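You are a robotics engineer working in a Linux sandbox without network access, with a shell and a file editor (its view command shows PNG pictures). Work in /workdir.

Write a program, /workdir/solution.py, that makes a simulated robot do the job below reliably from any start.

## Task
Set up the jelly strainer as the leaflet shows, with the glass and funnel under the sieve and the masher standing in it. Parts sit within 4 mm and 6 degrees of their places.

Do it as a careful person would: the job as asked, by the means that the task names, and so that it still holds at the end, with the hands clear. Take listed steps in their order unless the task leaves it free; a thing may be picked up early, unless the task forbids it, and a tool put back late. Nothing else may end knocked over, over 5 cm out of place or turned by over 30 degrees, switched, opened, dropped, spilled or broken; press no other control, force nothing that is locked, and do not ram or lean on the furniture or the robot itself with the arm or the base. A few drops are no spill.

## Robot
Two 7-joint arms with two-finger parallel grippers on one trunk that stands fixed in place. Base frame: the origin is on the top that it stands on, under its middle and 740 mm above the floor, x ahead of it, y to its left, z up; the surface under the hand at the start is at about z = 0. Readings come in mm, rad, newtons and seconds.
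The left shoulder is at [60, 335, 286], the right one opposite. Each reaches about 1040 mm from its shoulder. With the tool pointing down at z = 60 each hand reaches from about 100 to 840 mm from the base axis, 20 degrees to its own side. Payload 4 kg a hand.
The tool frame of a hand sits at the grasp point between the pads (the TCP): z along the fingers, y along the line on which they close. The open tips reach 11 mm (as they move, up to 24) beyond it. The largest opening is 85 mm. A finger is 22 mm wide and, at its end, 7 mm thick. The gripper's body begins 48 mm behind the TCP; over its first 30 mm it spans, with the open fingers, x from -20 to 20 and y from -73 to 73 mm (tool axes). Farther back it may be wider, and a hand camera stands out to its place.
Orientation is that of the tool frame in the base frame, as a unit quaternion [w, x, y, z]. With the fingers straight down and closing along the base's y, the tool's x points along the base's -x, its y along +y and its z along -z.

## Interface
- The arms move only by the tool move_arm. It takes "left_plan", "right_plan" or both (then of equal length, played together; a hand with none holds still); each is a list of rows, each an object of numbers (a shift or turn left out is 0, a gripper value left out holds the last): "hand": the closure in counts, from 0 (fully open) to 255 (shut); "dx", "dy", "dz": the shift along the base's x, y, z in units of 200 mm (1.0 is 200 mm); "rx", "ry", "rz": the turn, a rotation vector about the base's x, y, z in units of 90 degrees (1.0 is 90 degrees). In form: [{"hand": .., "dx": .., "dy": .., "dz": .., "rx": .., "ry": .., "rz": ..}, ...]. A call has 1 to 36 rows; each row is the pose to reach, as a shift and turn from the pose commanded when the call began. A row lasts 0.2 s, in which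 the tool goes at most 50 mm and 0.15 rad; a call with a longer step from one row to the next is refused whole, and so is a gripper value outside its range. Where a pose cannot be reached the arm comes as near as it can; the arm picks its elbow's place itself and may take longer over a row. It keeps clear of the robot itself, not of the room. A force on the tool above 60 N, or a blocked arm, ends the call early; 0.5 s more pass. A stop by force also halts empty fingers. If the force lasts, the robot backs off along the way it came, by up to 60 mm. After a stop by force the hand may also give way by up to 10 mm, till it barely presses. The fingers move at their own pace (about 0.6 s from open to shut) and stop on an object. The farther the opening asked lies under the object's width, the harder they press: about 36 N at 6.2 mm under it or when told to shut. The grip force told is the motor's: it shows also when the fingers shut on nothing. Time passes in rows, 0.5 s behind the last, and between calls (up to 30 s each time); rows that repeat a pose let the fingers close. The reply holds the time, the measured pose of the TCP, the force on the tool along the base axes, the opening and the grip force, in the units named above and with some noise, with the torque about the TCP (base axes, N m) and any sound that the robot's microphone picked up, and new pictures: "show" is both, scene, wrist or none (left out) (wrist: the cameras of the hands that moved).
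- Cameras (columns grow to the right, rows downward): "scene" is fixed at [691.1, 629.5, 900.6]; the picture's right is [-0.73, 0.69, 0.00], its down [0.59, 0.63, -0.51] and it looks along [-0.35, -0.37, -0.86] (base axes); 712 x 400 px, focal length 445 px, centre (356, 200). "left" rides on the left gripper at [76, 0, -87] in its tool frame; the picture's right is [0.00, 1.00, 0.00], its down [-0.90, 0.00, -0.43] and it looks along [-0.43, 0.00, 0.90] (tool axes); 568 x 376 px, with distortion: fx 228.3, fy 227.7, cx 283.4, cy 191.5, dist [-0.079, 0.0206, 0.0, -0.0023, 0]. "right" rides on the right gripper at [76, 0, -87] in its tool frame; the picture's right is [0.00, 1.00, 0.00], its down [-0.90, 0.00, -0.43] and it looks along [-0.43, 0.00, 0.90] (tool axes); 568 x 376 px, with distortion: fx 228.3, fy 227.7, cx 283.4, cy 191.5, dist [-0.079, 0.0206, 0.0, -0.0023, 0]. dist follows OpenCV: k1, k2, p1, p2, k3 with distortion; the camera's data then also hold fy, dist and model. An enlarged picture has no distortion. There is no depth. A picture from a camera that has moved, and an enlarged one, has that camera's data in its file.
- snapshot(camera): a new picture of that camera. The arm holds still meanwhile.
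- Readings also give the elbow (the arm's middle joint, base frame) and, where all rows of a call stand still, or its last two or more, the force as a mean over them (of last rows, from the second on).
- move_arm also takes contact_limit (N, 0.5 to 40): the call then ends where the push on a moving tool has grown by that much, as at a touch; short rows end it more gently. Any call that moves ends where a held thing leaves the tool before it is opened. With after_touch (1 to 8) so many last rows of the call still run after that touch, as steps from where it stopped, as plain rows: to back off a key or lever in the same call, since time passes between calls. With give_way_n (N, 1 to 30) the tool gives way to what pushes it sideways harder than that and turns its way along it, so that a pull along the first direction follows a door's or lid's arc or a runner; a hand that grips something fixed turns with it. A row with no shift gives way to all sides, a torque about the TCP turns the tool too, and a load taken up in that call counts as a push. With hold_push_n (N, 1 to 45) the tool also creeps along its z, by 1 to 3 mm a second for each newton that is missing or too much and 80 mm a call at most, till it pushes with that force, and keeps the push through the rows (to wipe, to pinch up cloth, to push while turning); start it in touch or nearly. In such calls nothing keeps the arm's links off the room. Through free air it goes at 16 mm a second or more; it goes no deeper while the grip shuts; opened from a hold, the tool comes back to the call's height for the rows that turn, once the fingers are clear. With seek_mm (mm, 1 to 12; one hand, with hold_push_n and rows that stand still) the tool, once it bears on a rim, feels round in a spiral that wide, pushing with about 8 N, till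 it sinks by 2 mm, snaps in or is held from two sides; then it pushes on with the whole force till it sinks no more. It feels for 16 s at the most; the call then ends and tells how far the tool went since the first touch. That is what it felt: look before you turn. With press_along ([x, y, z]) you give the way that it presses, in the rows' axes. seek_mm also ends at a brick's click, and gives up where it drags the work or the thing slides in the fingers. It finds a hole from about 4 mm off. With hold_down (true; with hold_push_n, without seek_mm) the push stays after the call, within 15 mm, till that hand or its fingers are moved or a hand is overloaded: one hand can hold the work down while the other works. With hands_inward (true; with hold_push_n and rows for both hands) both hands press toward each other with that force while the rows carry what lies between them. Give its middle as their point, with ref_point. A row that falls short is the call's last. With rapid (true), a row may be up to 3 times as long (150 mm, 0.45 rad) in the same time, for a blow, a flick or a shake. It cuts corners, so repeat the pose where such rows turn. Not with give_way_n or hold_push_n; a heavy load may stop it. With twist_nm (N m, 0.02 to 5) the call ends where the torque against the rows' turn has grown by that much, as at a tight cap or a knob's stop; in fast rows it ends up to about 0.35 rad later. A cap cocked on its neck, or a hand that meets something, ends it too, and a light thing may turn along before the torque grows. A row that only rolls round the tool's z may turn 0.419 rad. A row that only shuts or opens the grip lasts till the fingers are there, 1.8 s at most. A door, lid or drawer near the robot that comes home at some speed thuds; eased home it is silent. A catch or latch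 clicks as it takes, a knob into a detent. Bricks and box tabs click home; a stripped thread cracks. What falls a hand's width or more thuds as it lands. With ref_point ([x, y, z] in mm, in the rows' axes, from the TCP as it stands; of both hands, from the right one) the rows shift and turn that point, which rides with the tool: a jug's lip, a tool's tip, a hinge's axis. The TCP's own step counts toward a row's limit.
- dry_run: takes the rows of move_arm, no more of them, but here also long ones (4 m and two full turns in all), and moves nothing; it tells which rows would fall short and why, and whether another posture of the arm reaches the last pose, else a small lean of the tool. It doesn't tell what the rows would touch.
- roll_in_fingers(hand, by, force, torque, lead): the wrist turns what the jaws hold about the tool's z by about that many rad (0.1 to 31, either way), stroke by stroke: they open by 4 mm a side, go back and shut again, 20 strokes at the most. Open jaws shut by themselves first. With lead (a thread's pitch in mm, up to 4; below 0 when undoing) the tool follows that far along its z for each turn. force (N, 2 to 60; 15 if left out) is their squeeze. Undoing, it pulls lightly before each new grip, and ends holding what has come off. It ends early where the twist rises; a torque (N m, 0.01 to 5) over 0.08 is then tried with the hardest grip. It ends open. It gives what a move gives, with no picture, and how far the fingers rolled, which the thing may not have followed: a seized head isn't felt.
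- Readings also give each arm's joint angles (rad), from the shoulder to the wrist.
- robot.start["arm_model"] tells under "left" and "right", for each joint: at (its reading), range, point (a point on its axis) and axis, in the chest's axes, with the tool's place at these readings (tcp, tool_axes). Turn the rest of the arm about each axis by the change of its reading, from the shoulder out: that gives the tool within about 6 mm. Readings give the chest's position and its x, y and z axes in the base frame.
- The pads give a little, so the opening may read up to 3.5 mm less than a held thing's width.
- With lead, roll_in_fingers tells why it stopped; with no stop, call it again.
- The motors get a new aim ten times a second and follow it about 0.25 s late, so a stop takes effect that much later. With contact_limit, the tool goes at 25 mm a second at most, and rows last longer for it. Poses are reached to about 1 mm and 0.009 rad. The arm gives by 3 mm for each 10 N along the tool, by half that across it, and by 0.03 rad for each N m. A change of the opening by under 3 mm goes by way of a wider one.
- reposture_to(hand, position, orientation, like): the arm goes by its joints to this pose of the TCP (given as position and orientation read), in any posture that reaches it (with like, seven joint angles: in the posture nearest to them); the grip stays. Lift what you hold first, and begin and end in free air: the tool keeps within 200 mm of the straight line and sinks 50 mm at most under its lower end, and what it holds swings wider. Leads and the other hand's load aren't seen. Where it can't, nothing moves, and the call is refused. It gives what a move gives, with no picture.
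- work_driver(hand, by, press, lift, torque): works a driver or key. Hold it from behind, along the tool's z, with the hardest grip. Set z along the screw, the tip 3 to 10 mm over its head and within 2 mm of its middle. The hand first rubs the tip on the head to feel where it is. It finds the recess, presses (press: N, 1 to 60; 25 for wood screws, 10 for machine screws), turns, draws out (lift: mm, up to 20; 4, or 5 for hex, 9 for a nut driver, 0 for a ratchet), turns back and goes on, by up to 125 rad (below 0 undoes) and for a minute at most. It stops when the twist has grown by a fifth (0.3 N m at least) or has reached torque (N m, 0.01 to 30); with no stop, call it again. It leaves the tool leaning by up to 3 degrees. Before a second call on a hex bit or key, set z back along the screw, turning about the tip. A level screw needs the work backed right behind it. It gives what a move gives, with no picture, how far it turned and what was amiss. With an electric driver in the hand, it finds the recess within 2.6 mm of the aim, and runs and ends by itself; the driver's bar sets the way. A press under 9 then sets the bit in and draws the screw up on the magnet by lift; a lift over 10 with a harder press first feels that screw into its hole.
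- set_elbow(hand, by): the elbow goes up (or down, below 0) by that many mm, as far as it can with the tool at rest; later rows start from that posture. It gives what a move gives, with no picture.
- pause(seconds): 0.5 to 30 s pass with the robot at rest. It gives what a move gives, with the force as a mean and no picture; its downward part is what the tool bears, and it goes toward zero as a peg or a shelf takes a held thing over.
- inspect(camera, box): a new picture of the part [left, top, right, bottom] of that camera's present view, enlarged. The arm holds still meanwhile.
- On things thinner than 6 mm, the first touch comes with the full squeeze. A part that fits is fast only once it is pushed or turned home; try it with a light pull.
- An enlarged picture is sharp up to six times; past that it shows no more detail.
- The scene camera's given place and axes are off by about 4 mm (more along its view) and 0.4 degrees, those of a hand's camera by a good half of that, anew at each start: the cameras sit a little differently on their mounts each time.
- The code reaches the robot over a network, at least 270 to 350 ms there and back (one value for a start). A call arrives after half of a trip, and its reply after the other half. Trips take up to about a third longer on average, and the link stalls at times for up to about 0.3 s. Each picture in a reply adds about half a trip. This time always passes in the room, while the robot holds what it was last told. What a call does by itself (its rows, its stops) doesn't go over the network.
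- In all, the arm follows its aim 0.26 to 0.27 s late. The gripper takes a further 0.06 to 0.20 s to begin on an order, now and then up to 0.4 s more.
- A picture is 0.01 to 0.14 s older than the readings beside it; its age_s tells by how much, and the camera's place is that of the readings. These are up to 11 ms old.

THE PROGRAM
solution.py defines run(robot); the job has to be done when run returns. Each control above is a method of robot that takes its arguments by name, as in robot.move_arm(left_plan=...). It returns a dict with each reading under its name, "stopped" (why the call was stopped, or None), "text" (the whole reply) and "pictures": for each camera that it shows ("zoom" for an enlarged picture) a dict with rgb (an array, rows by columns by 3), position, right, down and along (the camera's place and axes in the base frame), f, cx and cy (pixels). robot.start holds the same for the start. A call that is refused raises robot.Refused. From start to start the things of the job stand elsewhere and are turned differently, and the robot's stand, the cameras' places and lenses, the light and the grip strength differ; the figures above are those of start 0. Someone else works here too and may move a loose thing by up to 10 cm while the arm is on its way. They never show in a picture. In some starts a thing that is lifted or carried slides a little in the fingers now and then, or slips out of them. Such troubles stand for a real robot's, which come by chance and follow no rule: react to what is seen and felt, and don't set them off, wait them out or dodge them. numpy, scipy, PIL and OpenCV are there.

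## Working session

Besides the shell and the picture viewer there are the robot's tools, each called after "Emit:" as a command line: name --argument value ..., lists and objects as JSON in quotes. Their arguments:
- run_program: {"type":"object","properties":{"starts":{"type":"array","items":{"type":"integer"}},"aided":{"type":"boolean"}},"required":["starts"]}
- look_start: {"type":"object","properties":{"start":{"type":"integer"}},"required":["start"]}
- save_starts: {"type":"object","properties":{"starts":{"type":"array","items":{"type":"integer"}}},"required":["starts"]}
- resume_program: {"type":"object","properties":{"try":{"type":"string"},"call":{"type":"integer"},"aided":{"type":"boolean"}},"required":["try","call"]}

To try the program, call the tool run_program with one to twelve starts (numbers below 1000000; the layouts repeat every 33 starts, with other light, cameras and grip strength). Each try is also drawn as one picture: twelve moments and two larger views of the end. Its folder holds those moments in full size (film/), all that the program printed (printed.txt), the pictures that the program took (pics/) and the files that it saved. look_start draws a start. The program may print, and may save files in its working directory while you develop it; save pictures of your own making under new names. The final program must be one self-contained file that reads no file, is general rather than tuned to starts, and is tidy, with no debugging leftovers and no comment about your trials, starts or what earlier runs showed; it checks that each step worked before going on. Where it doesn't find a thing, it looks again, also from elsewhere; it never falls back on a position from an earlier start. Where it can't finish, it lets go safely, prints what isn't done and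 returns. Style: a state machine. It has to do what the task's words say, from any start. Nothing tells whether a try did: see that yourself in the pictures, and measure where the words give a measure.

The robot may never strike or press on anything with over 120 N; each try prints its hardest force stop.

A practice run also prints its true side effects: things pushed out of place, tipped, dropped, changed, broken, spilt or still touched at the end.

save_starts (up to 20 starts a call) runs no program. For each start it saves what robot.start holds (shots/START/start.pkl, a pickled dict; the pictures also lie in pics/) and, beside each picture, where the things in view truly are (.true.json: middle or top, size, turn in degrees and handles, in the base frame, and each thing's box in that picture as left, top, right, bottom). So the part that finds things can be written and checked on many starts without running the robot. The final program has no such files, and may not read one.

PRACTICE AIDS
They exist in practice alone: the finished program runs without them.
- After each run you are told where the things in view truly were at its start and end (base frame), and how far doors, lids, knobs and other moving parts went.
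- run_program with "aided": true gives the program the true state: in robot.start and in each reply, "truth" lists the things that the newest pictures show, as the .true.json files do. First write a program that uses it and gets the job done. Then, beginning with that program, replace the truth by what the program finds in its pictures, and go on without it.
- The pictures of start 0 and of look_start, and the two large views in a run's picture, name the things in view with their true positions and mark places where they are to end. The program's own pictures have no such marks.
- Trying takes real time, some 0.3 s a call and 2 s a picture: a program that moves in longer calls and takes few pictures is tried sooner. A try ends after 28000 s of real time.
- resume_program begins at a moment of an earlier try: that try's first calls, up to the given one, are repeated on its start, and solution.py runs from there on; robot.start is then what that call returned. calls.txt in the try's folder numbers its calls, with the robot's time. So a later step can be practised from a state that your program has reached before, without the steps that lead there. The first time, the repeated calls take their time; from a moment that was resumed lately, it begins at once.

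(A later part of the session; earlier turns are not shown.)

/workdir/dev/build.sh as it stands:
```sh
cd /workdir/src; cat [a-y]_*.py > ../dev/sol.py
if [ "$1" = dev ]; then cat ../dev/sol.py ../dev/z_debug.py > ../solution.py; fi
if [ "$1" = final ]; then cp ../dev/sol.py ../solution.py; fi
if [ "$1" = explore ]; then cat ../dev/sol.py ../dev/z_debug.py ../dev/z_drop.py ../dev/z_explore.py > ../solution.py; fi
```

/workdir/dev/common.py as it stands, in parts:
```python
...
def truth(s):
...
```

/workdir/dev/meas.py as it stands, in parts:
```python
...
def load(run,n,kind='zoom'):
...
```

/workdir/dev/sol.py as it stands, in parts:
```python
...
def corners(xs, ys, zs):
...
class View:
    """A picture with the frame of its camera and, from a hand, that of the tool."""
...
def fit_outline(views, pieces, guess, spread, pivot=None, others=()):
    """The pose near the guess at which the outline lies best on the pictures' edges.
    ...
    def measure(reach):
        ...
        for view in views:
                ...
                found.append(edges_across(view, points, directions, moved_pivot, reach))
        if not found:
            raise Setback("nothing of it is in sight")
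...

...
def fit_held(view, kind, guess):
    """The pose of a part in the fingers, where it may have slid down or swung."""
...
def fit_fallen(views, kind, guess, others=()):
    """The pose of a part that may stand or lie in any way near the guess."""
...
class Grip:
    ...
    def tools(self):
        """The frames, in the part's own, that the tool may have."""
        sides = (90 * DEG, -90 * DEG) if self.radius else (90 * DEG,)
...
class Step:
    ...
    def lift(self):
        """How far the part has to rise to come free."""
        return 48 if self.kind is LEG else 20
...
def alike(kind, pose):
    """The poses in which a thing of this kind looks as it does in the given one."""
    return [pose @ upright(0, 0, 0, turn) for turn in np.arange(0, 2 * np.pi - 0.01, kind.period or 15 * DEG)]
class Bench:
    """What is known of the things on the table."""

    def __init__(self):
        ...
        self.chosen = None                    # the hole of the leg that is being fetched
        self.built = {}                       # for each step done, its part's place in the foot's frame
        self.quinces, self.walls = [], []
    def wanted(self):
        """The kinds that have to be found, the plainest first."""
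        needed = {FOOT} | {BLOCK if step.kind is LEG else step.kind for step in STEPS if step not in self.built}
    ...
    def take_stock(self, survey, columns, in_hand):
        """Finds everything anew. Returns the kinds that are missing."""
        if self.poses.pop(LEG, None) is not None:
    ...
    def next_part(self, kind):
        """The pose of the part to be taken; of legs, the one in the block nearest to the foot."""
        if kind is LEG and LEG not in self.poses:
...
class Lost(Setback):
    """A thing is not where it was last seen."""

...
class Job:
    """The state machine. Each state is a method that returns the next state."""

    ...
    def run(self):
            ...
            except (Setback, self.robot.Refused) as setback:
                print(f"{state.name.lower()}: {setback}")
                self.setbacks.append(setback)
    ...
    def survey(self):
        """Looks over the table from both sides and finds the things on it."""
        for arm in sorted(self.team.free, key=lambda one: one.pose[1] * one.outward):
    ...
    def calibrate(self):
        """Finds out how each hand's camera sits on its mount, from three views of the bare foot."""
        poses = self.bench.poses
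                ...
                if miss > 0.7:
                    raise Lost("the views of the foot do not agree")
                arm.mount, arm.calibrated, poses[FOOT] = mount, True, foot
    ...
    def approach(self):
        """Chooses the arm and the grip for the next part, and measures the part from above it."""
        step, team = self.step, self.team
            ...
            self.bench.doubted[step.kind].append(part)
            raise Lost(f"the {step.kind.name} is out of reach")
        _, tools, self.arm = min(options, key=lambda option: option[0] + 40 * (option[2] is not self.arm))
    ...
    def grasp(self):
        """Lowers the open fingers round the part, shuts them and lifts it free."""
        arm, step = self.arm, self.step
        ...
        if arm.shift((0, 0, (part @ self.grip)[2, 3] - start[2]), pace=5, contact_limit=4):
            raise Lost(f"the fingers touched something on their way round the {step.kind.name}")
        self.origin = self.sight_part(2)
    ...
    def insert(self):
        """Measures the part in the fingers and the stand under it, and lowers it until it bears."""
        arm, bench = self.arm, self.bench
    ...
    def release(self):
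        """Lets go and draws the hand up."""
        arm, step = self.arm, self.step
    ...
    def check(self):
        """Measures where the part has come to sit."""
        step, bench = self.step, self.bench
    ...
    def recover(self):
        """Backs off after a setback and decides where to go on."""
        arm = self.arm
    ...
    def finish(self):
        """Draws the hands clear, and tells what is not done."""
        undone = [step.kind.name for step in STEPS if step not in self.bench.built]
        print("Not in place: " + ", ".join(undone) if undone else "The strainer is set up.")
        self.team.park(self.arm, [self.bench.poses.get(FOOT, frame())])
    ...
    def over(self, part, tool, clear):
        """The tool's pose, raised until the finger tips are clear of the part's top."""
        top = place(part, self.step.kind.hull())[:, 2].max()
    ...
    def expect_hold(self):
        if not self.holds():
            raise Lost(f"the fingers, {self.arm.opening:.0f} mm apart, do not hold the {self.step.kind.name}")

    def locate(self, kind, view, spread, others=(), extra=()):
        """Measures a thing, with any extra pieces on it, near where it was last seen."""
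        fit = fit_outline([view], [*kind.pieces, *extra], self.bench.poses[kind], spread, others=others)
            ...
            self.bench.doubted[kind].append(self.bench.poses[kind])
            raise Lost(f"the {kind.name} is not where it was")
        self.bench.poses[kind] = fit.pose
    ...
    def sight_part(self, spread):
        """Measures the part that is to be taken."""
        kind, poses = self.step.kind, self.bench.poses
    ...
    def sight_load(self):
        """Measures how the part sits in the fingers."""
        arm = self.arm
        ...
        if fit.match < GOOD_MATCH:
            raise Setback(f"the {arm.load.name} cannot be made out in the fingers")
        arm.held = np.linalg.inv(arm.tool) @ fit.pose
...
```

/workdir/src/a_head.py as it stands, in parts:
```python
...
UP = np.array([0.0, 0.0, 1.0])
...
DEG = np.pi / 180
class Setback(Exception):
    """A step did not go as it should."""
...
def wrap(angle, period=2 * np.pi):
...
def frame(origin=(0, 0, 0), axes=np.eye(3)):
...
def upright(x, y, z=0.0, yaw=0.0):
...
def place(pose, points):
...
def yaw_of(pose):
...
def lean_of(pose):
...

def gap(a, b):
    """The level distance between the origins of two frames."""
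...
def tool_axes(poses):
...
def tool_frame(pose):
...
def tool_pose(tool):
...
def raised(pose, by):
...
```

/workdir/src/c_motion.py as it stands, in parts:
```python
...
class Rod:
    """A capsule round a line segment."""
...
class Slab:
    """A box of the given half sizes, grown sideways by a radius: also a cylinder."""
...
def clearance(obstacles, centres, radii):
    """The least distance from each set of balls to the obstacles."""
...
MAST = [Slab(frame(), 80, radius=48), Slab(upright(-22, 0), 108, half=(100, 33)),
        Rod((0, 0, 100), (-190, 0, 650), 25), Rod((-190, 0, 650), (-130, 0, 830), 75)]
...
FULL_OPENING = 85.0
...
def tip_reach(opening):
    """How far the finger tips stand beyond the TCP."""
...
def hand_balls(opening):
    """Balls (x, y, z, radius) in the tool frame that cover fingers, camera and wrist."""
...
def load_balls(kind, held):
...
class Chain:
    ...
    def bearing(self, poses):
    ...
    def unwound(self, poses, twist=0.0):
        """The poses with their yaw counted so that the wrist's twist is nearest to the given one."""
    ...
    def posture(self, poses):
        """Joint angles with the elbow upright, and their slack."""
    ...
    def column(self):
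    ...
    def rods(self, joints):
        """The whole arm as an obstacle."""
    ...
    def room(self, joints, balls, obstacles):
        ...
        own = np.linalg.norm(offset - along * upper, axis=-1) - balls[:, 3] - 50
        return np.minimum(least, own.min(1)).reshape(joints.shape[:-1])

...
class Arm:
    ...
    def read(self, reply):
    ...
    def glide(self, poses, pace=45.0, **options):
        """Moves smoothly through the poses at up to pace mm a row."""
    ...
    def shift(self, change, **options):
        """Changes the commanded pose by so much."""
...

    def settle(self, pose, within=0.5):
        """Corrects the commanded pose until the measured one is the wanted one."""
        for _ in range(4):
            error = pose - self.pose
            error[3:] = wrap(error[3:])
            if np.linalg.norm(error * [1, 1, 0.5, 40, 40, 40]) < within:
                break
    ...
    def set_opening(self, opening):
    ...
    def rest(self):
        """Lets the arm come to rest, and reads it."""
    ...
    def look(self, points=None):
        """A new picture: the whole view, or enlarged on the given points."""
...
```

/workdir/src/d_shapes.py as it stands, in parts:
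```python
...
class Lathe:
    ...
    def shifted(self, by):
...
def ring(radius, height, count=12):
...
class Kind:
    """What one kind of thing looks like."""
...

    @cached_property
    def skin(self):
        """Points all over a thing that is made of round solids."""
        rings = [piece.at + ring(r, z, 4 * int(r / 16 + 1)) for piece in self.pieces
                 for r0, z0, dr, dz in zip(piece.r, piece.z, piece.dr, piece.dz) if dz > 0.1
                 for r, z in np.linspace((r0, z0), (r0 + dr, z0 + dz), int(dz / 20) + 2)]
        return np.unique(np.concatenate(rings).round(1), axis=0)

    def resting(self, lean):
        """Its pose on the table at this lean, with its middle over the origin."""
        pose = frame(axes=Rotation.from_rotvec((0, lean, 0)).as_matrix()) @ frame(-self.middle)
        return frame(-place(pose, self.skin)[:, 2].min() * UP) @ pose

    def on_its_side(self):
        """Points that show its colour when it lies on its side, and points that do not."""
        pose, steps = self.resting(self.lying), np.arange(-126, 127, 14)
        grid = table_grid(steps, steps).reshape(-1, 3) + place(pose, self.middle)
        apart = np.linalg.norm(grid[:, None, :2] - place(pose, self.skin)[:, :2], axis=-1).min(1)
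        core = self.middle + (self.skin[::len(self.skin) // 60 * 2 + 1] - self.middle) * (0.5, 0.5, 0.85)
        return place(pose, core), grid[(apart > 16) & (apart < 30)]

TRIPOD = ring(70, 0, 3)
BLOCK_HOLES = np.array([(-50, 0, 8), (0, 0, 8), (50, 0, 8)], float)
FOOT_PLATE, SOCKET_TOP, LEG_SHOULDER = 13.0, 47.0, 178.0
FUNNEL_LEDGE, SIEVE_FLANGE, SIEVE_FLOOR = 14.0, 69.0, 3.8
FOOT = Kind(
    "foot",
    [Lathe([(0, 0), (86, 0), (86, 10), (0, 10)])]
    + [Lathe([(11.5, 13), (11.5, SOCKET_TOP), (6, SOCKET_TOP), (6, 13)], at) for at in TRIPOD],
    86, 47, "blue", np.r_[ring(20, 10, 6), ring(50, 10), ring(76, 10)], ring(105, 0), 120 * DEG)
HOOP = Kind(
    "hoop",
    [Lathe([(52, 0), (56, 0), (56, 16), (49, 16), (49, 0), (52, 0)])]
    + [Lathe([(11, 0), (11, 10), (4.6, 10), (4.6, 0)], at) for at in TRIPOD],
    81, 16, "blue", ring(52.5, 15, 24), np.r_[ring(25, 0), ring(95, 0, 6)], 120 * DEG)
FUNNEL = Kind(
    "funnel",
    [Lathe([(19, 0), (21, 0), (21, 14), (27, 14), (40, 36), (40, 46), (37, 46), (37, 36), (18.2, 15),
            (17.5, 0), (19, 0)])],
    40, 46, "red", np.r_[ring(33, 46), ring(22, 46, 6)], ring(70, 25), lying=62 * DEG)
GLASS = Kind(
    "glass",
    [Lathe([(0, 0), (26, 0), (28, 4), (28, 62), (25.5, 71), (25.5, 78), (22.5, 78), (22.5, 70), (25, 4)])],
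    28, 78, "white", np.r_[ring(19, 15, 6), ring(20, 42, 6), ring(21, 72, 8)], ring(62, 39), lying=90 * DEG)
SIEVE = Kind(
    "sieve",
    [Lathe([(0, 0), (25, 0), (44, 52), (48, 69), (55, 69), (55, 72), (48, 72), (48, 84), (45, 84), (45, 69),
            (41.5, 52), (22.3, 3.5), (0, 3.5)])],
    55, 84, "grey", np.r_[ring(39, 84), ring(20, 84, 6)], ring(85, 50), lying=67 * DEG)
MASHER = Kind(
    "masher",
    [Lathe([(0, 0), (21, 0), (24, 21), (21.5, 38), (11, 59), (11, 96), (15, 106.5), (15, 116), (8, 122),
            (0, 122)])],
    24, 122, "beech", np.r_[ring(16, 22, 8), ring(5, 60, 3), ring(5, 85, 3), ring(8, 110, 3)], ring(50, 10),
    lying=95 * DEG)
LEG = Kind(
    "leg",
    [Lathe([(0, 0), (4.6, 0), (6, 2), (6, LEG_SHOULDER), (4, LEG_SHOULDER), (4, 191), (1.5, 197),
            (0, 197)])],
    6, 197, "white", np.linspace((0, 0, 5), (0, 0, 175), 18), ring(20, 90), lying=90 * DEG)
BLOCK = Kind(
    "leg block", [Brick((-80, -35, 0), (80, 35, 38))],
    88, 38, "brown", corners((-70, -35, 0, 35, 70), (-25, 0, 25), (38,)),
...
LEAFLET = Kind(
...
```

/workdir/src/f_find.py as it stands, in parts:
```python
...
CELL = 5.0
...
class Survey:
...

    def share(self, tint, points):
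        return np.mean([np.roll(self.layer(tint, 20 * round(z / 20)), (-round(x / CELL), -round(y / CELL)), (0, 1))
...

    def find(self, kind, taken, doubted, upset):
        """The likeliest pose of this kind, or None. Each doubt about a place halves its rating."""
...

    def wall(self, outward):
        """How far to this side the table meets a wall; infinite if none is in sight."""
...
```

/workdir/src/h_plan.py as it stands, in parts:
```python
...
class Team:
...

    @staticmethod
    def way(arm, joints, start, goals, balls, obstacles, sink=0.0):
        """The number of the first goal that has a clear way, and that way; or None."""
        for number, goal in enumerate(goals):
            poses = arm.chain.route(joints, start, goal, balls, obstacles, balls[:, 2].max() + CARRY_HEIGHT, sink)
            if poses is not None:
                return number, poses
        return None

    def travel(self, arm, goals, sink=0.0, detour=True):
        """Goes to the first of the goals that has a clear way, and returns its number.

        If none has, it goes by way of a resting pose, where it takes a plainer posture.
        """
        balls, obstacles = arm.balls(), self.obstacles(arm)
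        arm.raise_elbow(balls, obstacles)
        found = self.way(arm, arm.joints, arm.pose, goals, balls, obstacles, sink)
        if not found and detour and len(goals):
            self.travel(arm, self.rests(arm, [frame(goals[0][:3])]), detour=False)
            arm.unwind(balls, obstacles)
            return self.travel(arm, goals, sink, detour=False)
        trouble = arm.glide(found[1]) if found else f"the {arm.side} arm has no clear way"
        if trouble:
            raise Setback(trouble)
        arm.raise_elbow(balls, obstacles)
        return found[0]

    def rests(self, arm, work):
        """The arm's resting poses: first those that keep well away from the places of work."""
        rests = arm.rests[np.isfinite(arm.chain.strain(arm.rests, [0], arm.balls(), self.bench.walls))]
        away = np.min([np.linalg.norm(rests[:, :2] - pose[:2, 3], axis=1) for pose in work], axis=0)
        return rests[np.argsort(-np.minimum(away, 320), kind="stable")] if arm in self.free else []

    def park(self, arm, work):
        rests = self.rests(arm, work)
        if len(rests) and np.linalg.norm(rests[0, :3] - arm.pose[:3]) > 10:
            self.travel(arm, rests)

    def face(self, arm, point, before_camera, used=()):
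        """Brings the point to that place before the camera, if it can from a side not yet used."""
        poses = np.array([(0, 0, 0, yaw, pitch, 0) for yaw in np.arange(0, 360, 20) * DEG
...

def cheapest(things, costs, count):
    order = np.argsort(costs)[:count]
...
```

```bash
cd /workdir; cp -r src /tmp/src_before_fallen; python - <<'E'
import sys;sys.path.insert(0,'dev')
from tools import *
print([t for t in truth(2) if 'pan' in t['name']][:1])
E
cat > src/g_bench.py <<'E'


# ---------------------------------------------------------------- the leaflet's steps

STEEPEST = 58 * DEG  # the tool's greatest tilt from straight down


@dataclass(frozen=True, eq=False)
class Grip:
    """Where the pads take a part."""
    height: float
    widths: tuple        # between which the opening reads while they hold it
    opening: float       # on the way there and away
    radius: float = 0.0  # of the rim that they pinch; 0 if they span the part
    beyond: float = 0.0  # how far beyond the TCP they touch
    fallen: tuple = ()   # the heights that serve instead when the part has fallen over

    def frames(self, toppled):
        """The frames, in the part's own, that the tool may have."""
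        tilts = np.array([12, 24, 34] + [45, 56, 73, 90, 107, 124, 135] * int(toppled)) * DEG
        heights = self.fallen if toppled and self.fallen else (self.height,)
        sides = (90 * DEG, -90 * DEG) if self.radius else (90 * DEG,)
        for height, tilt, side in product(heights, np.r_[0, tilts, -tilts], sides):
            height += 7 * abs(np.sin(tilt)) * bool(self.radius)
            yield tool_frame([-self.radius, 0, height, side, tilt, 0]) @ frame(-self.beyond * UP)

    def takes(self, kind, part, grip):
        """The tool's poses for this frame that close on a level line and keep off the ground."""
        skin, poses = place(part, kind.skin), []
        for tool in (pose @ grip for pose in alike(kind, part)):
            if -tool[2, 2] > np.cos(STEEPEST) and abs(tool[2, 1]) < 0.22:
                apart = np.linalg.norm(skin[:, :2] - place(tool, self.beyond * UP)[:2], axis=1)
                ground = skin[apart < kind.radius + 20, 2].min()
                half = self.widths[0] / 2 + 8
                tips = place(tool, corners((-11, 11), (-half, half), (tip_reach(np.mean(self.widths)),)))
                poses.append(raised(tool_pose(tool), max(ground * (ground > 4) + 1.2 - tips[:, 2].min(), 0)))
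        return np.reshape(poses, (-1, 6))


@dataclass(frozen=True, eq=False)
class Step:
    kind: Kind
    grip: Grip
    seat: np.ndarray     # where its underside belongs, in the foot's frame
    depth: float         # how far it goes in
    inside: Kind = None  # the part on which it is centred

    @property
    def lift(self):
        """How far the part has to rise to come free."""
        return 48 if self.kind is LEG else 20


GLASS_SEAT = FOOT_PLATE * UP
FUNNEL_SEAT = GLASS_SEAT + (GLASS.height - FUNNEL_LEDGE) * UP
HOOP_SEAT = (FOOT_PLATE + LEG_SHOULDER) * UP
SIEVE_SEAT = HOOP_SEAT + (HOOP.height - SIEVE_FLANGE) * UP
STEPS = [
    Step(GLASS, Grip(50, (44, 59), 80, fallen=(45,)), GLASS_SEAT, SOCKET_TOP - FOOT_PLATE),
    Step(FUNNEL, Grip(41, (72, 83), 85, beyond=-10), FUNNEL_SEAT, FUNNEL_LEDGE, GLASS),
    *(Step(LEG, Grip(160, (6, 15), 36, fallen=(105, 135, 165)), socket + FOOT_PLATE * UP, SOCKET_TOP - FOOT_PLATE)
      for socket in TRIPOD),
    Step(HOOP, Grip(9.5, (3, 12), 28, 52.5, 17), HOOP_SEAT, LEG.height - LEG_SHOULDER),
    Step(SIEVE, Grip(79.5, (2, 10), 22, 46.5, 19), SIEVE_SEAT, SIEVE_FLANGE + 4, HOOP),
    Step(MASHER, Grip(108, (18, 33), 55, fallen=(80, 110)), SIEVE_SEAT + SIEVE_FLOOR * UP,
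         SIEVE.height - SIEVE_FLOOR, SIEVE),
]


def alike(kind, pose):
    """The poses in which a thing of this kind looks as it does in the given one."""
    if toppled(pose) and not kind.period:  # begin with its y axis level
        pose = pose @ upright(0, 0, 0, np.arctan2(pose[2, 1], pose[2, 0]))
    return [pose @ upright(0, 0, 0, turn) for turn in np.arange(0, 2 * np.pi - 0.01, kind.period or 15 * DEG)]


@dataclass(frozen=True, eq=False)
class Seat:
    """A place in which a part is to stand."""
    kind: Kind
    pose: np.ndarray
    depth: float

    def puttings(self, tool, held):
        """The tool's poses that would put the held part there."""
        pose = self.pose if self.kind.period else upright(*self.pose[:3, 3], yaw_of(tool @ held))
        tools = [one @ np.linalg.inv(held) for one in alike(self.kind, pose)]
        return np.reshape([tool_pose(one) for one in tools if -one[2, 2] > np.cos(STEEPEST + 0.2)], (-1, 6))


class Clearing(Seat):
    """A bare place on which a part is to be laid on its side, so that it can be gripped anew."""

    def puttings(self, tool, held):
        poses = np.array([(0, 0, 0, 0, pitch, 0) for pitch in np.linspace(-STEEPEST, STEEPEST, 59)])
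        miss = abs(np.arccos((tool_axes(poses) @ held[:3, 2])[:, 2].clip(-1, 1)) - (self.kind.lying or 58 * DEG))
        poses = poses[miss.argmin()] + np.outer(tool_pose(tool)[3] + np.arange(24) * 15 * DEG, np.eye(6)[3])
        for pose in poses:
            part = tool_frame(pose) @ held
            pose[:3] = self.pose[:3, 3] - np.r_[place(part, self.kind.middle)[:2], place(part, self.kind.skin)[:, 2].min()]
        return poses if miss.min() < 20 * DEG else poses[:0]


class Bench:
    """What is known of the things on the table."""

    def __init__(self):
        self.poses = {}                       # of the things that stand by themselves, by kind
        self.doubted = defaultdict(list)      # where a closer look did not show a kind
        self.upset = {}                       # the kinds that may have fallen, and where to look first
        self.stocked = list(BLOCK_HOLES)      # the holes of the block that hold a leg
        self.chosen = None                    # the hole of the leg that is being fetched
        self.built = {}                       # for each step done, its part's place in the foot's frame
        self.bystanders, self.walls, self.bare = [], [], None

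    def wanted(self):
        """The kinds that have to be found, the plainest first."""
        needed = {FOOT, *self.upset, *(step.kind for step in STEPS if step not in self.built and step.kind is not LEG)}
        return [kind for kind in (FOOT, HOOP, FUNNEL, BLOCK, SIEVE, GLASS, MASHER, LEG)
                if kind in needed or kind is BLOCK and self.stocked]

    def doubt(self, kind):
        """Notes that a thing was not found as it was expected."""
        if kind in self.poses:
            self.doubted[kind].append(self.poses[kind])
        if kind not in (FOOT, BLOCK, LEG):
            self.upset.setdefault(kind, [])

    def take_stock(self, survey, columns, in_hand):
        """Finds everything anew. Returns the kinds that are missing."""
        if LEG not in self.upset and self.poses.pop(LEG, None) is not None:
            self.stocked.append(self.chosen)
        taken, self.bare = MAST[:1] + columns, survey.bare
        self.bystanders = [Slab(pose, kind.height, radius=kind.radius) for kind, count in ((QUINCE, 4), (PAN, 1))
                           for pose, colour in survey.candidates(kind, taken, count) if colour > 0.4]
        missing = []
        for kind in sorted(self.wanted() + [LEAFLET], key=lambda one: one in self.upset):
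            if kind is in_hand:
                continue
            pose = survey.find(kind, taken + self.bystanders, self.doubted[kind], self.upset.get(kind), self.fixtures())
            if pose is not None:
                if kind in (FOOT, BLOCK) and kind in self.poses:
                    pose = min(alike(kind, pose), key=lambda one: abs(wrap(yaw_of(one) - yaw_of(self.poses[kind]))))
                self.poses[kind] = pose
                taken = taken + self.solids(kind)
            elif kind is not LEAFLET:
                missing.append(kind)
        self.walls = []
        for outward in (1, -1):
            beyond = [outward * pose[1, 3] + 250 for kind, pose in self.poses.items() if kind not in self.upset]
            distance = max(survey.wall(outward), *beyond, 0)
            if np.isfinite(distance):
                self.walls += [Slab(upright(0, outward * (distance + 200)), 2000, (2000, 200)),
                               Slab(upright(0, outward * distance, 600), 1400, (2000, 130))]
        return missing

    def solids(self, kind):
        pose = self.poses[kind]
        if kind is LEAFLET:
            slope = Rotation.from_rotvec((-np.arctan2(*(SHEET[2] - SHEET[1])[1:]), 0, 0)).as_matrix()
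            return [Slab(pose @ frame((0, SHEET[0, 1], 0), slope), 305, (225, 6)),
                    Slab(pose @ upright(0, 70), kind.height, (225, 30))]
        if kind is BLOCK:
            return [Slab(pose, kind.height, (80, 35))] + [
                Slab(pose @ frame(hole), LEG.height, radius=LEG.radius) for hole in self.stocked]
        if kind is FOOT:
            return ([Slab(pose, FOOT_PLATE, radius=kind.radius)]
                    + [Slab(pose @ frame(socket), SOCKET_TOP, radius=12) for socket in TRIPOD]
                    + [Slab(pose @ frame(at), step.kind.height, radius=min(step.kind.radius, 56))
                       for step, at in self.built.items()])
        if kind is HOOP:
            return [Slab(pose @ frame(piece.at), piece.z.max(), radius=piece.r.max()) for piece in kind.pieces]
        return [Slab(pose, kind.height, radius=kind.radius)]

    def obstacles(self, but=None):
        return MAST + self.walls + self.bystanders + [
            solid for kind in self.poses if kind is not but for solid in self.solids(kind)]

    def built_pieces(self):
        return [piece.shifted(at) for step, at in self.built.items() for piece in step.kind.pieces]

    def fixtures(self):
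        """The stand and the leg block as they are now: their pieces, and their poses."""
        pieces = {FOOT: FOOT.pieces + self.built_pieces(),
                  BLOCK: BLOCK.pieces + [LEG.pieces[0].shifted(hole) for hole in self.stocked]}
        return [(pieces[kind], self.poses[kind]) for kind in pieces if kind in self.poses]

    def next_part(self, kind):
        """The pose of the part to be taken; of legs, the one in the block nearest to the foot."""
        if kind is LEG and LEG not in self.poses and LEG not in self.upset:
            self.stocked.sort(key=lambda hole: gap(self.poses[BLOCK] @ frame(hole), self.poses[FOOT]))
            self.chosen = self.stocked.pop(0)
            self.poses[LEG] = self.poses[BLOCK] @ frame(self.chosen)
        if kind not in self.poses:
            raise Lost(f"the {kind.name} has not been found")
        return self.poses[kind]

    def seat(self, step):
        """Where a step's part belongs."""
        centres = [at for done, at in self.built.items() if done.kind is step.inside] or [step.seat]
        return Seat(step.kind, self.poses[FOOT] @ upright(*centres[0][:2], step.seat[2]), step.depth)

    def clearing(self, kind, near):
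        """The roomiest place about the given point."""
        room = np.minimum(self.bare + 20, clearance(self.obstacles(but=kind), TABLE[:, :, None], 0))
        merit = np.minimum(room, 170) - 0.2 * np.linalg.norm(TABLE - near, axis=-1)
        return Clearing(kind, frame(TABLE[np.unravel_index(merit.argmax(), merit.shape)]), 0)
E
python - <<'E'
p='/workdir/src/a_head.py';s=open(p).read()
s=s.replace('''def gap(a, b)''','''def toppled(pose):
    return lean_of(pose) > 25 * DEG


def gap(a, b)''')
open(p,'w').write(s)
p='/workdir/src/d_shapes.py';s=open(p).read()
s=s.rstrip('\n')+'''
PAN = Kind("pan", [], 110, 95, "white", np.r_[ring(30, 60, 6), ring(65, 80)], ring(135, 40))
'''
open(p,'w').write(s)
p='/workdir/src/f_find.py';s=open(p).read()
a=s.index("    @cached_property\n    def inland");b=s.index("    def share(")
s=s[:a]+'''    @cached_property
    def wood(self):
        return cv2.morphologyEx(np.uint8(self.layer("table", 0) > 0.4), cv2.MORPH_OPEN, np.ones((5, 5), np.uint8))

    @cached_property
    def inland(self):
        """How far each place lies inside the hull of the largest stretch of table top."""
        stretches = cv2.findContours(self.wood, cv2.RETR_EXTERNAL, cv2.CHAIN_APPROX_SIMPLE)[0]
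        if not stretches:
            raise Setback("the table is not in sight")
        top = cv2.fillConvexPoly(0 * self.wood, cv2.convexHull(max(stretches, key=cv2.contourArea)), 1)
        return CELL * cv2.distanceTransform(top, cv2.DIST_L2, 3)

    @property
    def bare(self):
        """How far the bare table top reaches round each place."""
        wood = cv2.morphologyEx(self.wood, cv2.MORPH_CLOSE, np.ones((21, 21), np.uint8))
        return np.minimum(CELL * cv2.distanceTransform(wood, cv2.DIST_L2, 3), self.inland - 40)

'''+s[b:]
a=s.index("    def find(");b=s.index("    def wall(")
s=s[:a]+'''    def fits(self, kind, taken, hints, others):
        """Fits at the likely places, and how well the colour speaks for each.

        Without hints the thing stands on the table; with them, it may be there or lie anywhere.
        """
        guesses = [] if kind is LEG else list(self.candidates(kind, taken, 8 if kind is LEAFLET else 3))
        if hints is None:
            return [(self.confirm(kind, guess), colour) for guess, colour in guesses]
        guesses = guesses[:2] + [(hint, 0.5) for hint in hints]
        if kind.lying:
            guesses += self.candidates(kind, taken, 3, lying=True)
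        return [(fit_fallen(self.nearest_views(kind, guess), kind, guess, others), colour) for guess, colour in guesses]

    def find(self, kind, taken, doubted, hints, others):
        """The likeliest pose of this kind, or None. Each doubt about a place halves its rating."""
        best, best_rating = None, 0.01
        for fit, colour in self.fits(kind, taken, hints, others):
            rating = colour * fit.match ** 2 / 2 ** sum(gap(fit.pose, pose) < 25 for pose in doubted)
            if rating > best_rating:
                best, best_rating = fit.pose, rating
        return best

'''+s[b:]
open(p,'w').write(s)
p='/workdir/src/c_motion.py';s=open(p).read()
s=s.replace('''        return np.minimum(least, own.min(1)).reshape(joints.shape[:-1])''','''        over_table = 2 * (carried[..., 2] - balls[:, 3] - 5)[:, balls[:, 3] > 20]
        return np.min([least, own.min(1), over_table.min(1)], axis=0).reshape(joints.shape[:-1])''')
open(p,'w').write(s)
p='/workdir/src/h_plan.py';s=open(p).read()
a=s.index("    @staticmethod\n    def seatings");b=s.index("def cheapest(")
s=s[:a]+'''    @staticmethod
    def hovers(arm, starts, seat, held, balls, obstacles):
        """The tool's poses with the part over its seat, and what each costs from each of the starts."""
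        poses = arm.chain.unwound(seat.puttings(tool_frame(starts[0]), held))
        rises = [0, max(seat.depth + HOVER, CARRY_HEIGHT - seat.pose[2, 3])]
        strain = arm.chain.strain(poses, rises, balls, obstacles) if len(poses) else 0
        if isinstance(seat, Clearing):  # crosswise to the arm, it can be gripped from either end
            strain = strain + 400 * np.cos(poses[:, 3] - arm.chain.bearing(poses)) ** 2
        twist = abs(arm.chain.unwound(starts)[:, 3, None] - poses[:, 3])
        return raised(poses, seat.depth + HOVER), strain + 20 * twist

    def picks(self, arm, step, part, seat):
        """The cost of taking the part to a seat with this arm, and the best frames to grip it in."""
        other = self.other(arm)
        rests = self.rests(other, [part, seat.pose])
        parked = other.chain.posture(rests)[0][0] if len(rests) else other.joints
        obstacles = self.bench.obstacles(but=step.kind) + other.chain.rods(parked)
        balls, takes, costs = hand_balls(step.grip.opening), np.zeros((0, 6)), np.zeros(0)
        for number, grip in enumerate(step.grip.frames(toppled(part))):
            poses = step.grip.takes(step.kind, part, grip)
            if len(poses):
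                putting = self.hovers(arm, poses, seat, np.linalg.inv(grip), balls, obstacles)[1].min(1, initial=np.inf)
                taking = arm.chain.strain(poses, [0, 70, CARRY_HEIGHT], balls, obstacles)
                takes, costs = np.r_[takes, poses], np.r_[costs, taking + putting + 500 * abs(poses[:, 4]) + 3 * number]
        good = []
        for number in cheapest(np.arange(len(takes)), costs, 12):
            held, start = np.linalg.inv(tool_frame(takes[number])) @ part, raised(takes[[number]], step.lift)
            hovers, strains = self.hovers(arm, start, seat, held, balls, obstacles)
            loaded = np.r_[balls, load_balls(step.kind, held)] + (0, 0, 0, 6)
            if self.way(arm, arm.chain.posture(start)[0][0], start[0], cheapest(hovers, strains[0], 3), loaded, obstacles):
                good.append(number)
            if len(good) == 3:
                break
        stretch = 0.4 * max(gap(part, frame(arm.chain.shoulder)) - 450, 0)
        return costs[good].min(initial=np.inf) + stretch, [tool_frame(pose) for pose in takes[good]]

    def assign(self, step, part, favourite):
        """The best arm for a part, its frames to grip it in, and where it is to take it; or None.

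        A fallen part that cannot go straight to its seat goes to a clearing first.
        """
        arms = [arm for arm in self.free if arm.calibrated]
        plans = [[(arm, self.bench.seat(step)) for arm in arms]]
        if toppled(part):
            plans.append([(arm, self.bench.clearing(step.kind, (380, 150 * arm.outward, 0))) for arm in arms])
        for plan in plans:
            options = [(*self.picks(arm, step, part, seat), arm, seat) for arm, seat in plan]
            if any(option[1] for option in options):
                _, tools, arm, seat = min(options, key=lambda option: option[0] + 40 * (option[2] is not favourite))
                return arm, tools, seat
        return None


'''+s[b:]
open(p,'w').write(s)
E
cat > src/i_job.py <<'E'


# ---------------------------------------------------------------- the job

class State(Enum):
    SURVEY = auto()
    CALIBRATE = auto()
    EXAMINE = auto()
    APPROACH = auto()
    GRASP = auto()
    CARRY = auto()
    INSERT = auto()
    RELEASE = auto()
    CHECK = auto()
    LAY_DOWN = auto()
    RECOVER = auto()
    PUT_BACK = auto()
    FINISH = auto()
    DONE = auto()


class Lost(Setback):
    """A thing is not where it was last seen."""


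GOOD_MATCH = 0.38
PATIENCE = 8  # setbacks in one step


class Job:
    """The state machine. Each state is a method that returns the next state."""

    def __init__(self, robot):
        self.robot, self.bench = robot, Bench()
        self.team = Team(robot, self.bench)
        self.views = list(self.team.first_views)
        self.arm = self.team.arms[0]  # the one at work
        self.grip = None              # the frame that its tool is to have in the part's
        self.origin = None            # where the part was taken from
        self.clearing = None          # where it is to be laid down, if it cannot go straight to its seat
        self.setbacks = []            # since the last step was done

    @property
    def step(self):
        return next((step for step in STEPS if step not in self.bench.built), None)

    def run(self):
        state = State.SURVEY
        while state is not State.DONE:
            try:
                state = getattr(self, state.name.lower())()
            except (Setback, self.robot.Refused) as setback:
                print(f"{state.name.lower()}: {setback}")
                self.setbacks.append(setback)
                state = {State.PUT_BACK: State.FINISH, State.FINISH: State.DONE}.get(
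                    state, State.RECOVER if len(self.setbacks) < PATIENCE else State.PUT_BACK)

    def next_step(self):
        if not self.step:
            return State.FINISH
        return State.EXAMINE if self.step.kind in self.bench.upset else State.APPROACH

    # ------------------------------------------------------------ the states

    def survey(self):
        """Looks over the table from both sides and finds the things on it."""
        bench = self.bench
        for arm in sorted(self.team.free, key=lambda one: one.pose[1] * one.outward):
            aside = 60 * (len(self.setbacks) % 3)
            for pose in ((450, arm.outward * (220 + aside), 400, np.pi, 25 * DEG, 0),
                         (230 + aside, arm.outward * 130, 380, np.pi, 0, 0), arm.rests[0]):
                with suppress(Setback):
                    self.team.travel(arm, [np.array(pose, float)], detour=False)
                    self.views.append(arm.look())
        survey, self.views = Survey(self.views or [arm.look() for arm in self.team.arms]), []
        missing = bench.take_stock(survey, [arm.chain.column()[0] for arm in self.team.arms], self.arm.load)
        pressing = [kind for kind in missing if kind is self.step.kind or kind not in bench.upset]
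        for kind in pressing:
            bench.doubt(kind)
        if pressing:
            raise Lost("not found: " + ", ".join(kind.name for kind in pressing))
        return State.CARRY if self.arm.load else State.CALIBRATE

    def calibrate(self):
        """Finds out how each hand's camera sits on its mount, from three views of the bare foot."""
        poses = self.bench.poses
        for arm in self.team.free:
            if arm.calibrated or self.bench.built:
                continue
            self.arm, views = arm, []
            self.team.park(self.team.other(arm), [poses[FOOT]])
            for before_camera in ((0, 0, 310), (60, -15, 205), (-60, -15, 205)):
                if self.team.face(arm, poses[FOOT][:3, 3] + 30 * UP, before_camera, views):
                    views.append(arm.look(place(poses[FOOT], FOOT.hull(10))))
                    foot = self.locate(FOOT, views[-1], (7, 7, 3, 0, 0, 0.03 if views[1:] else 0.6))
                    poses[FOOT] = upright(*foot[:2, 3], 0, yaw_of(foot))
            if len(views) > 1:
                mount, foot, miss = calibrate(views, arm.mount, poses[FOOT])
                if miss > 0.7:
                    raise Lost("the views of the foot do not agree")
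                arm.mount, arm.calibrated, poses[FOOT] = mount, True, foot
        return self.next_step()

    def examine(self):
        """Looks from two sides at a part that may have fallen or may sit askew."""
        bench, team, kind = self.bench, self.team, self.step.kind
        guess, views = bench.next_part(kind), []
        middle = place(guess, kind.middle)
        surroundings = np.r_[place(guess, kind.hull(15)), middle + ring(max(kind.radius, kind.height / 2) + 20, 0)]
        for self.arm in sorted(team.free, key=lambda arm: abs(gap(guess, frame(arm.chain.shoulder)) - 380)):
            team.park(team.other(self.arm), [guess])
            for before_camera in ((50, -30, 260), (-50, -30, 260))[len(views):]:
                with suppress(Setback):
                    if team.face(self.arm, middle, before_camera, views):
                        views.append(self.arm.look(surroundings))
            if len(views) == 2:
                break
        part = self.accept(kind, fit_fallen(views, kind, guess, bench.fixtures()))
        return self.next_step() if self.tick_off(part) else State.APPROACH

    def approach(self):
        """Chooses the arm and the grip for the next part, and measures the part from above it."""
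        step, team = self.step, self.team
        part = self.bench.next_part(step.kind)
        plan = team.assign(step, part, self.arm)
        if not plan:
            self.bench.doubt(step.kind)
            raise Lost(f"the {step.kind.name} is out of reach")
        self.arm, tools, seat = plan
        self.clearing = seat if isinstance(seat, Clearing) else None
        team.park(team.other(self.arm), [part, seat.pose])
        goals = [self.over(part, tool, 30) for tool in tools]
        if toppled(part):
            self.arm.set_opening(step.grip.opening)
        chosen = team.travel(self.arm, goals, goals[0][2] - tools[0][2, 3])
        self.grip = np.linalg.inv(part) @ tools[chosen]
        self.arm.rest()
        self.sight_part(7)
        return State.GRASP

    def grasp(self):
        """Lowers the open fingers round the part, shuts them and lifts it free."""
        arm, step = self.arm, self.step
        part = self.bench.poses[step.kind]
        start, height = self.over(part, part @ self.grip, 6), (part @ self.grip)[2, 3]
        arm.glide([raised(start, 20), start], opening=step.grip.opening)
        arm.settle(start)
        arm.shift((0, 0, height - start[2]), pace=5, contact_limit=4)
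        if arm.pose[2] > height + 4:
            raise Lost(f"the fingers touched something on their way round the {step.kind.name}")
        self.origin = self.sight_part(2)
        arm.settle(tool_pose(self.origin @ self.grip))
        arm.set_opening(0)
        self.expect_hold()
        arm.load, arm.held = step.kind, np.linalg.inv(arm.tool) @ self.bench.poses.pop(step.kind)
        arm.shift((0, 0, step.lift), pace=10)
        self.expect_hold()
        return State.CARRY

    def carry(self):
        """Brings the part over its seat, or over the clearing."""
        self.bring(self.clearing or self.bench.seat(self.step))
        return State.LAY_DOWN if self.clearing else State.INSERT

    def insert(self):
        """Measures the part in the fingers and the stand under it, and lowers it until it bears."""
        arm, bench = self.arm, self.bench
        part, foot = self.sight_load(), bench.poses[FOOT]
        view = arm.look(place(foot, np.r_[FOOT.hull(5), ring(75, self.step.seat[2] + self.step.depth)]))
        if self.step.kind is LEG:
            self.locate(FOOT, view, (2, 2, 0, 0, 0, 0.02), [(LEG.pieces, part), (bench.built_pieces(), foot)])
        else:
            self.locate(FOOT, view, (2, 2, 0, 0, 0, 0.02), [(arm.load.pieces, part)], bench.built_pieces())
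        self.lower(bench.seat(self.step), 2.5)
        return State.RELEASE

    def release(self):
        """Lets go and draws the hand up."""
        self.let_go(0)
        return State.CHECK

    def check(self):
        """Measures where the part has come to sit."""
        step, bench = self.step, self.bench
        seat = bench.seat(step).pose
        view = self.arm.look(place(seat, step.kind.hull(10)))
        fit = fit_outline([view], step.kind.pieces, seat, (2, 2, 2, 0.02, 0.02, 0.02 * bool(step.kind.period)),
                          others=bench.fixtures())
        if fit.match > GOOD_MATCH and self.tick_off(fit.pose):
            return self.next_step()
        bench.upset[step.kind] = [seat]
        raise Setback(f"the {step.kind.name} does not seem to sit right")

    def lay_down(self):
        """Lays the part on its side in the clearing."""
        self.sight_load()
        self.lower(self.clearing, 8)
        self.let_go(45)
        raise Lost(f"the {self.step.kind.name} had to be laid down for a new grip")

    def recover(self):
        """Backs off after a setback and decides where to go on."""
        arm, step, lost = self.arm, self.step, isinstance(self.setbacks[-1], Lost)
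        if arm.load and self.holds():
            arm.shift((0, 0, np.clip(420 - arm.pose[2], 0, 40)), pace=10)
            return State.SURVEY if lost else State.CARRY
        if arm.load:
            self.bench.upset[step.kind] = [self.bench.seat(step).pose, self.origin]
            arm.load, lost = None, True
        self.back_off()
        return State.EXAMINE if step.kind in self.bench.upset and not lost else State.SURVEY

    def put_back(self):
        """Sets down a part that cannot be fitted, where it came from."""
        step, origin = self.step, self.origin
        if self.arm.load and self.holds():
            seat = (Clearing(step.kind, frame(place(origin, step.kind.middle) * (1, 1, 0)), 20) if toppled(origin)
                    else Seat(step.kind, origin, step.lift))
            self.bring(seat)
            with suppress(Setback):
                self.sight_load()
            self.lower(seat, 25)
            self.let_go(0)
        self.back_off()
        return State.FINISH

    def finish(self):
        """Draws the hands clear, and tells what is not done."""
        undone = [step.kind.name for step in STEPS if step not in self.bench.built]
        print("Not in place: " + ", ".join(undone) if undone else "The strainer is set up.")
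        self.team.park(self.arm, [self.bench.poses.get(FOOT, frame())])
        return State.DONE

    # ------------------------------------------------------------ moves within the states

    def over(self, part, tool, clear):
        """The tool's pose, raised until the finger tips are clear of the part's top."""
        top = place(part, self.step.kind.skin)[:, 2].max()
        return raised(tool_pose(tool), max(top + clear + tip_reach(self.step.grip.opening) - tool[2, 3], 0))

    def bring(self, seat):
        arm, team = self.arm, self.team
        team.park(team.other(arm), [arm.tool, seat.pose])
        hovers, costs = team.hovers(arm, arm.pose[None], seat, arm.held, hand_balls(self.step.grip.opening),
                                    team.obstacles(arm))
        team.travel(arm, cheapest(hovers, costs[0], 8), seat.depth + HOVER)
        arm.rest()

    def lower(self, seat, within):
        """Lowers the part until it bears, which has to be within so much of the seat."""
        arm = self.arm
        poses = seat.puttings(arm.tool, arm.held)
        if not len(poses):
            raise Setback(f"the {seat.kind.name} has turned too far in the fingers")
        seated = poses[abs(wrap(poses[:, 3] - arm.pose[3])).argmin()]
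        entry = raised(seated, seat.depth + 3)
        if not arm.glide([raised(entry, max(arm.pose[2] - entry[2] - 4, 3)), entry], pace=5, contact_limit=5):
            arm.settle(entry)
            arm.shift((0, 0, -seat.depth - 5), pace=4, contact_limit=10)
        self.expect_hold()
        if arm.pose[2] > seated[2] + within:
            raise Setback(f"the {seat.kind.name} stopped {arm.pose[2] - seated[2]:.0f} mm short of its seat")

    def let_go(self, back):
        """Opens the fingers, and draws them back by so much along themselves and then up."""
        arm, step = self.arm, self.step
        part = self.bench.poses[step.kind] = arm.tool @ arm.held
        arm.set_opening(step.grip.opening)
        arm.load, drawn = None, arm.aim @ frame(-back * UP)
        arm.glide([tool_pose(drawn), self.over(part, drawn, 20)], pace=20)
        arm.set_opening(FULL_OPENING)

    def back_off(self):
        arm = self.arm
        arm.set_opening(max(arm.opening, self.step.grip.opening))
        arm.shift((0, 0, np.clip(280 - arm.pose[2], 0, 80)), pace=20)
        arm.set_opening(FULL_OPENING)

    # ------------------------------------------------------------ looking and feeling

    def holds(self):
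        least, most = self.step.grip.widths
        return least < self.arm.opening < most

    def expect_hold(self):
        if not self.holds():
            raise Lost(f"the fingers, {self.arm.opening:.0f} mm apart, do not hold the {self.step.kind.name}")

    def accept(self, kind, fit):
        if fit.match < GOOD_MATCH:
            self.bench.doubt(kind)
            raise Lost(f"the {kind.name} is not where it was")
        self.bench.poses[kind] = fit.pose
        return fit.pose

    def locate(self, kind, view, spread, others=(), extra=()):
        """Measures a thing, with any extra pieces on it, near where it was last seen."""
        guess = self.bench.poses[kind]
        pivot = frame(place(guess, kind.middle)) if toppled(guess) else guess
        return self.accept(kind, fit_outline([view], [*kind.pieces, *extra], guess, spread, pivot, others))

    def sight_part(self, spread):
        """Measures the part that is to be taken."""
        kind = self.step.kind
        guess = self.bench.poses[kind]
        view = self.arm.look(place(guess, kind.hull(2 * spread + 6)))
        lean = 0.01 * (kind is LEG and not toppled(guess))
        turn = spread / max(kind.height, kind.radius) if toppled(guess) else spread * kind.period / 24
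        return self.locate(kind, view, (spread, spread, 0, lean, lean, turn), self.bench.fixtures())

    def sight_load(self):
        """Measures how the part sits in the fingers."""
        arm = self.arm
        self.expect_hold()
        guess = arm.tool @ arm.held
        hull = place(guess, arm.load.hull(10))
        fit = fit_held(arm.look(np.r_[hull, hull - 20 * UP]), arm.load, guess)
        if fit.match < GOOD_MATCH:
            raise Setback(f"the {arm.load.name} cannot be made out in the fingers")
        arm.held = np.linalg.inv(arm.tool) @ fit.pose
        return fit.pose

    def tick_off(self, part):
        """Counts the step as done if its part, so placed, sits right. Tells whether it does."""
        step, bench = self.step, self.bench
        error = place(np.linalg.inv(bench.poses[FOOT]) @ part, step.kind.middle) - step.kind.middle - step.seat
        if np.linalg.norm(error) > 3.6 or lean_of(part) > 5 * DEG:
            return False
        bench.built[step] = step.seat + error * (1, 1, 0)
        for notes in (bench.poses, bench.upset, bench.doubted):
            notes.pop(step.kind, None)
        self.setbacks.clear()
        return True


def run(robot):
    Job(robot).run()
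E
python - <<'E'
p='/workdir/src/c_motion.py';s=open(p).read()
s=s.replace("def settle(self, pose, within=0.5):","def settle(self, pose):").replace("for _ in range(4):\n            error = pose","for _ in range(3):\n            error = pose").replace("40, 40, 40]) < within:","40, 40, 40]) < 0.75:")
open(p,'w').write(s)
E
sh dev/build.sh dev; cd dev; cat > pan.py <<'E'
from tools import *
for d in sorted(glob.glob('/workdir/runs/01[3-7]_*')):
    n=int(d.split('start')[-1]);S=Survey([View(*v) for v in pickle.load(open(d+'/fits.pkl','rb'))['surveys'][0]])
    T=[t['centre'] for q in (n%33,n) if glob.glob(f'/workdir/shots/{q}') for t in truth(q) if 'pan' in t['name']][:1]
    print(n,[(p[:2,3].astype(int).tolist(),round(float(c),2)) for p,c in S.candidates(PAN,MAST[:1]+[Rod((60,y,0),(60,y,150),53) for y in(330,-330)],2)],T,end='; ')
E
python pan.py
```

```text
[{'name': 'stewing pan', 'centre': [480.0, 605.0, 46.0], 'size': [289.0, 176.0, 92.0], 'yaw': 75.0, 'tilt': 0, 'foot_top_z': [0.0, 92.0], 'box': [0, 226, 127, 311]}]
7 [([-5, 365], 0.4), ([520, 485], 0.36)] []; 0 [([105, 270], 0.3), ([275, 350], 0.29)] []; 10 [([550, 670], 0.71), ([-10, 355], 0.4)] [[580.0, 705.0, 46.0]]; 20 [([565, 770], 0.86), ([610, 80], 0.46)] [[580.0, 805.0, 46.0]]; 3 [([-15, -350], 0.56), ([525, 85], 0.42)] [[580.0, 205.0, 46.0]]; 11 [([465, 605], 0.34), ([25, 395], 0.34)] [[530.0, 655.0, 46.0]]; 23 [([600, 120], 0.62), ([560, 435], 0.6)] []; 27 [([555, 470], 0.77), ([610, 95], 0.54)] []; 35 [([480, 570], 0.81), ([435, 610], 0.57)] [[480.0, 605.0, 46.0]]; 4 [([550, 370], 0.78), ([610, 385], 0.5)] [[580.0, 405.0, 46.0]]; 5 [([630, 485], 0.33), ([105, 270], 0.3)] []; 1 [([565, 560], 0.89), ([590, 615], 0.49)] [[580.0, 605.0, 46.0]]; 12 [([560, 570], 0.71), ([600, 615], 0.46)] [[580.0, 605.0, 46.0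]]; 19 [([580, 445], 0.82), ([540, 490], 0.61)] [[580.0, 505.0, 46.0]]; 28 [([595, -55], 0.3), ([105, 270], 0.3)] []; 31 [([105, 270], 0.3), ([40, 255], 0.28)] []; 36 [([555, 190], 0.64), ([-10, -355], 0.55)] [[580.0, 205.0, 46.0]]; 8 [([570, 455], 0.86), ([600, 510], 0.59)] []; 9 [([-5, 365], 0.41), ([25, -400], 0.32)] []; 13 [([580, 340], 0.53), ([520, 355], 0.37)] [[580.0, 405.0, 46.0]]; 14 [([105, 270], 0.3), ([465, 470], 0.28)] []; 15 [([565, 575], 0.75), ([25, 400], 0.37)] [[580.0, 605.0, 46.0]]; 16 [([570, 575], 0.73), ([130, 275], 0.4)] [[580.0, 605.0, 46.0]]; 
```

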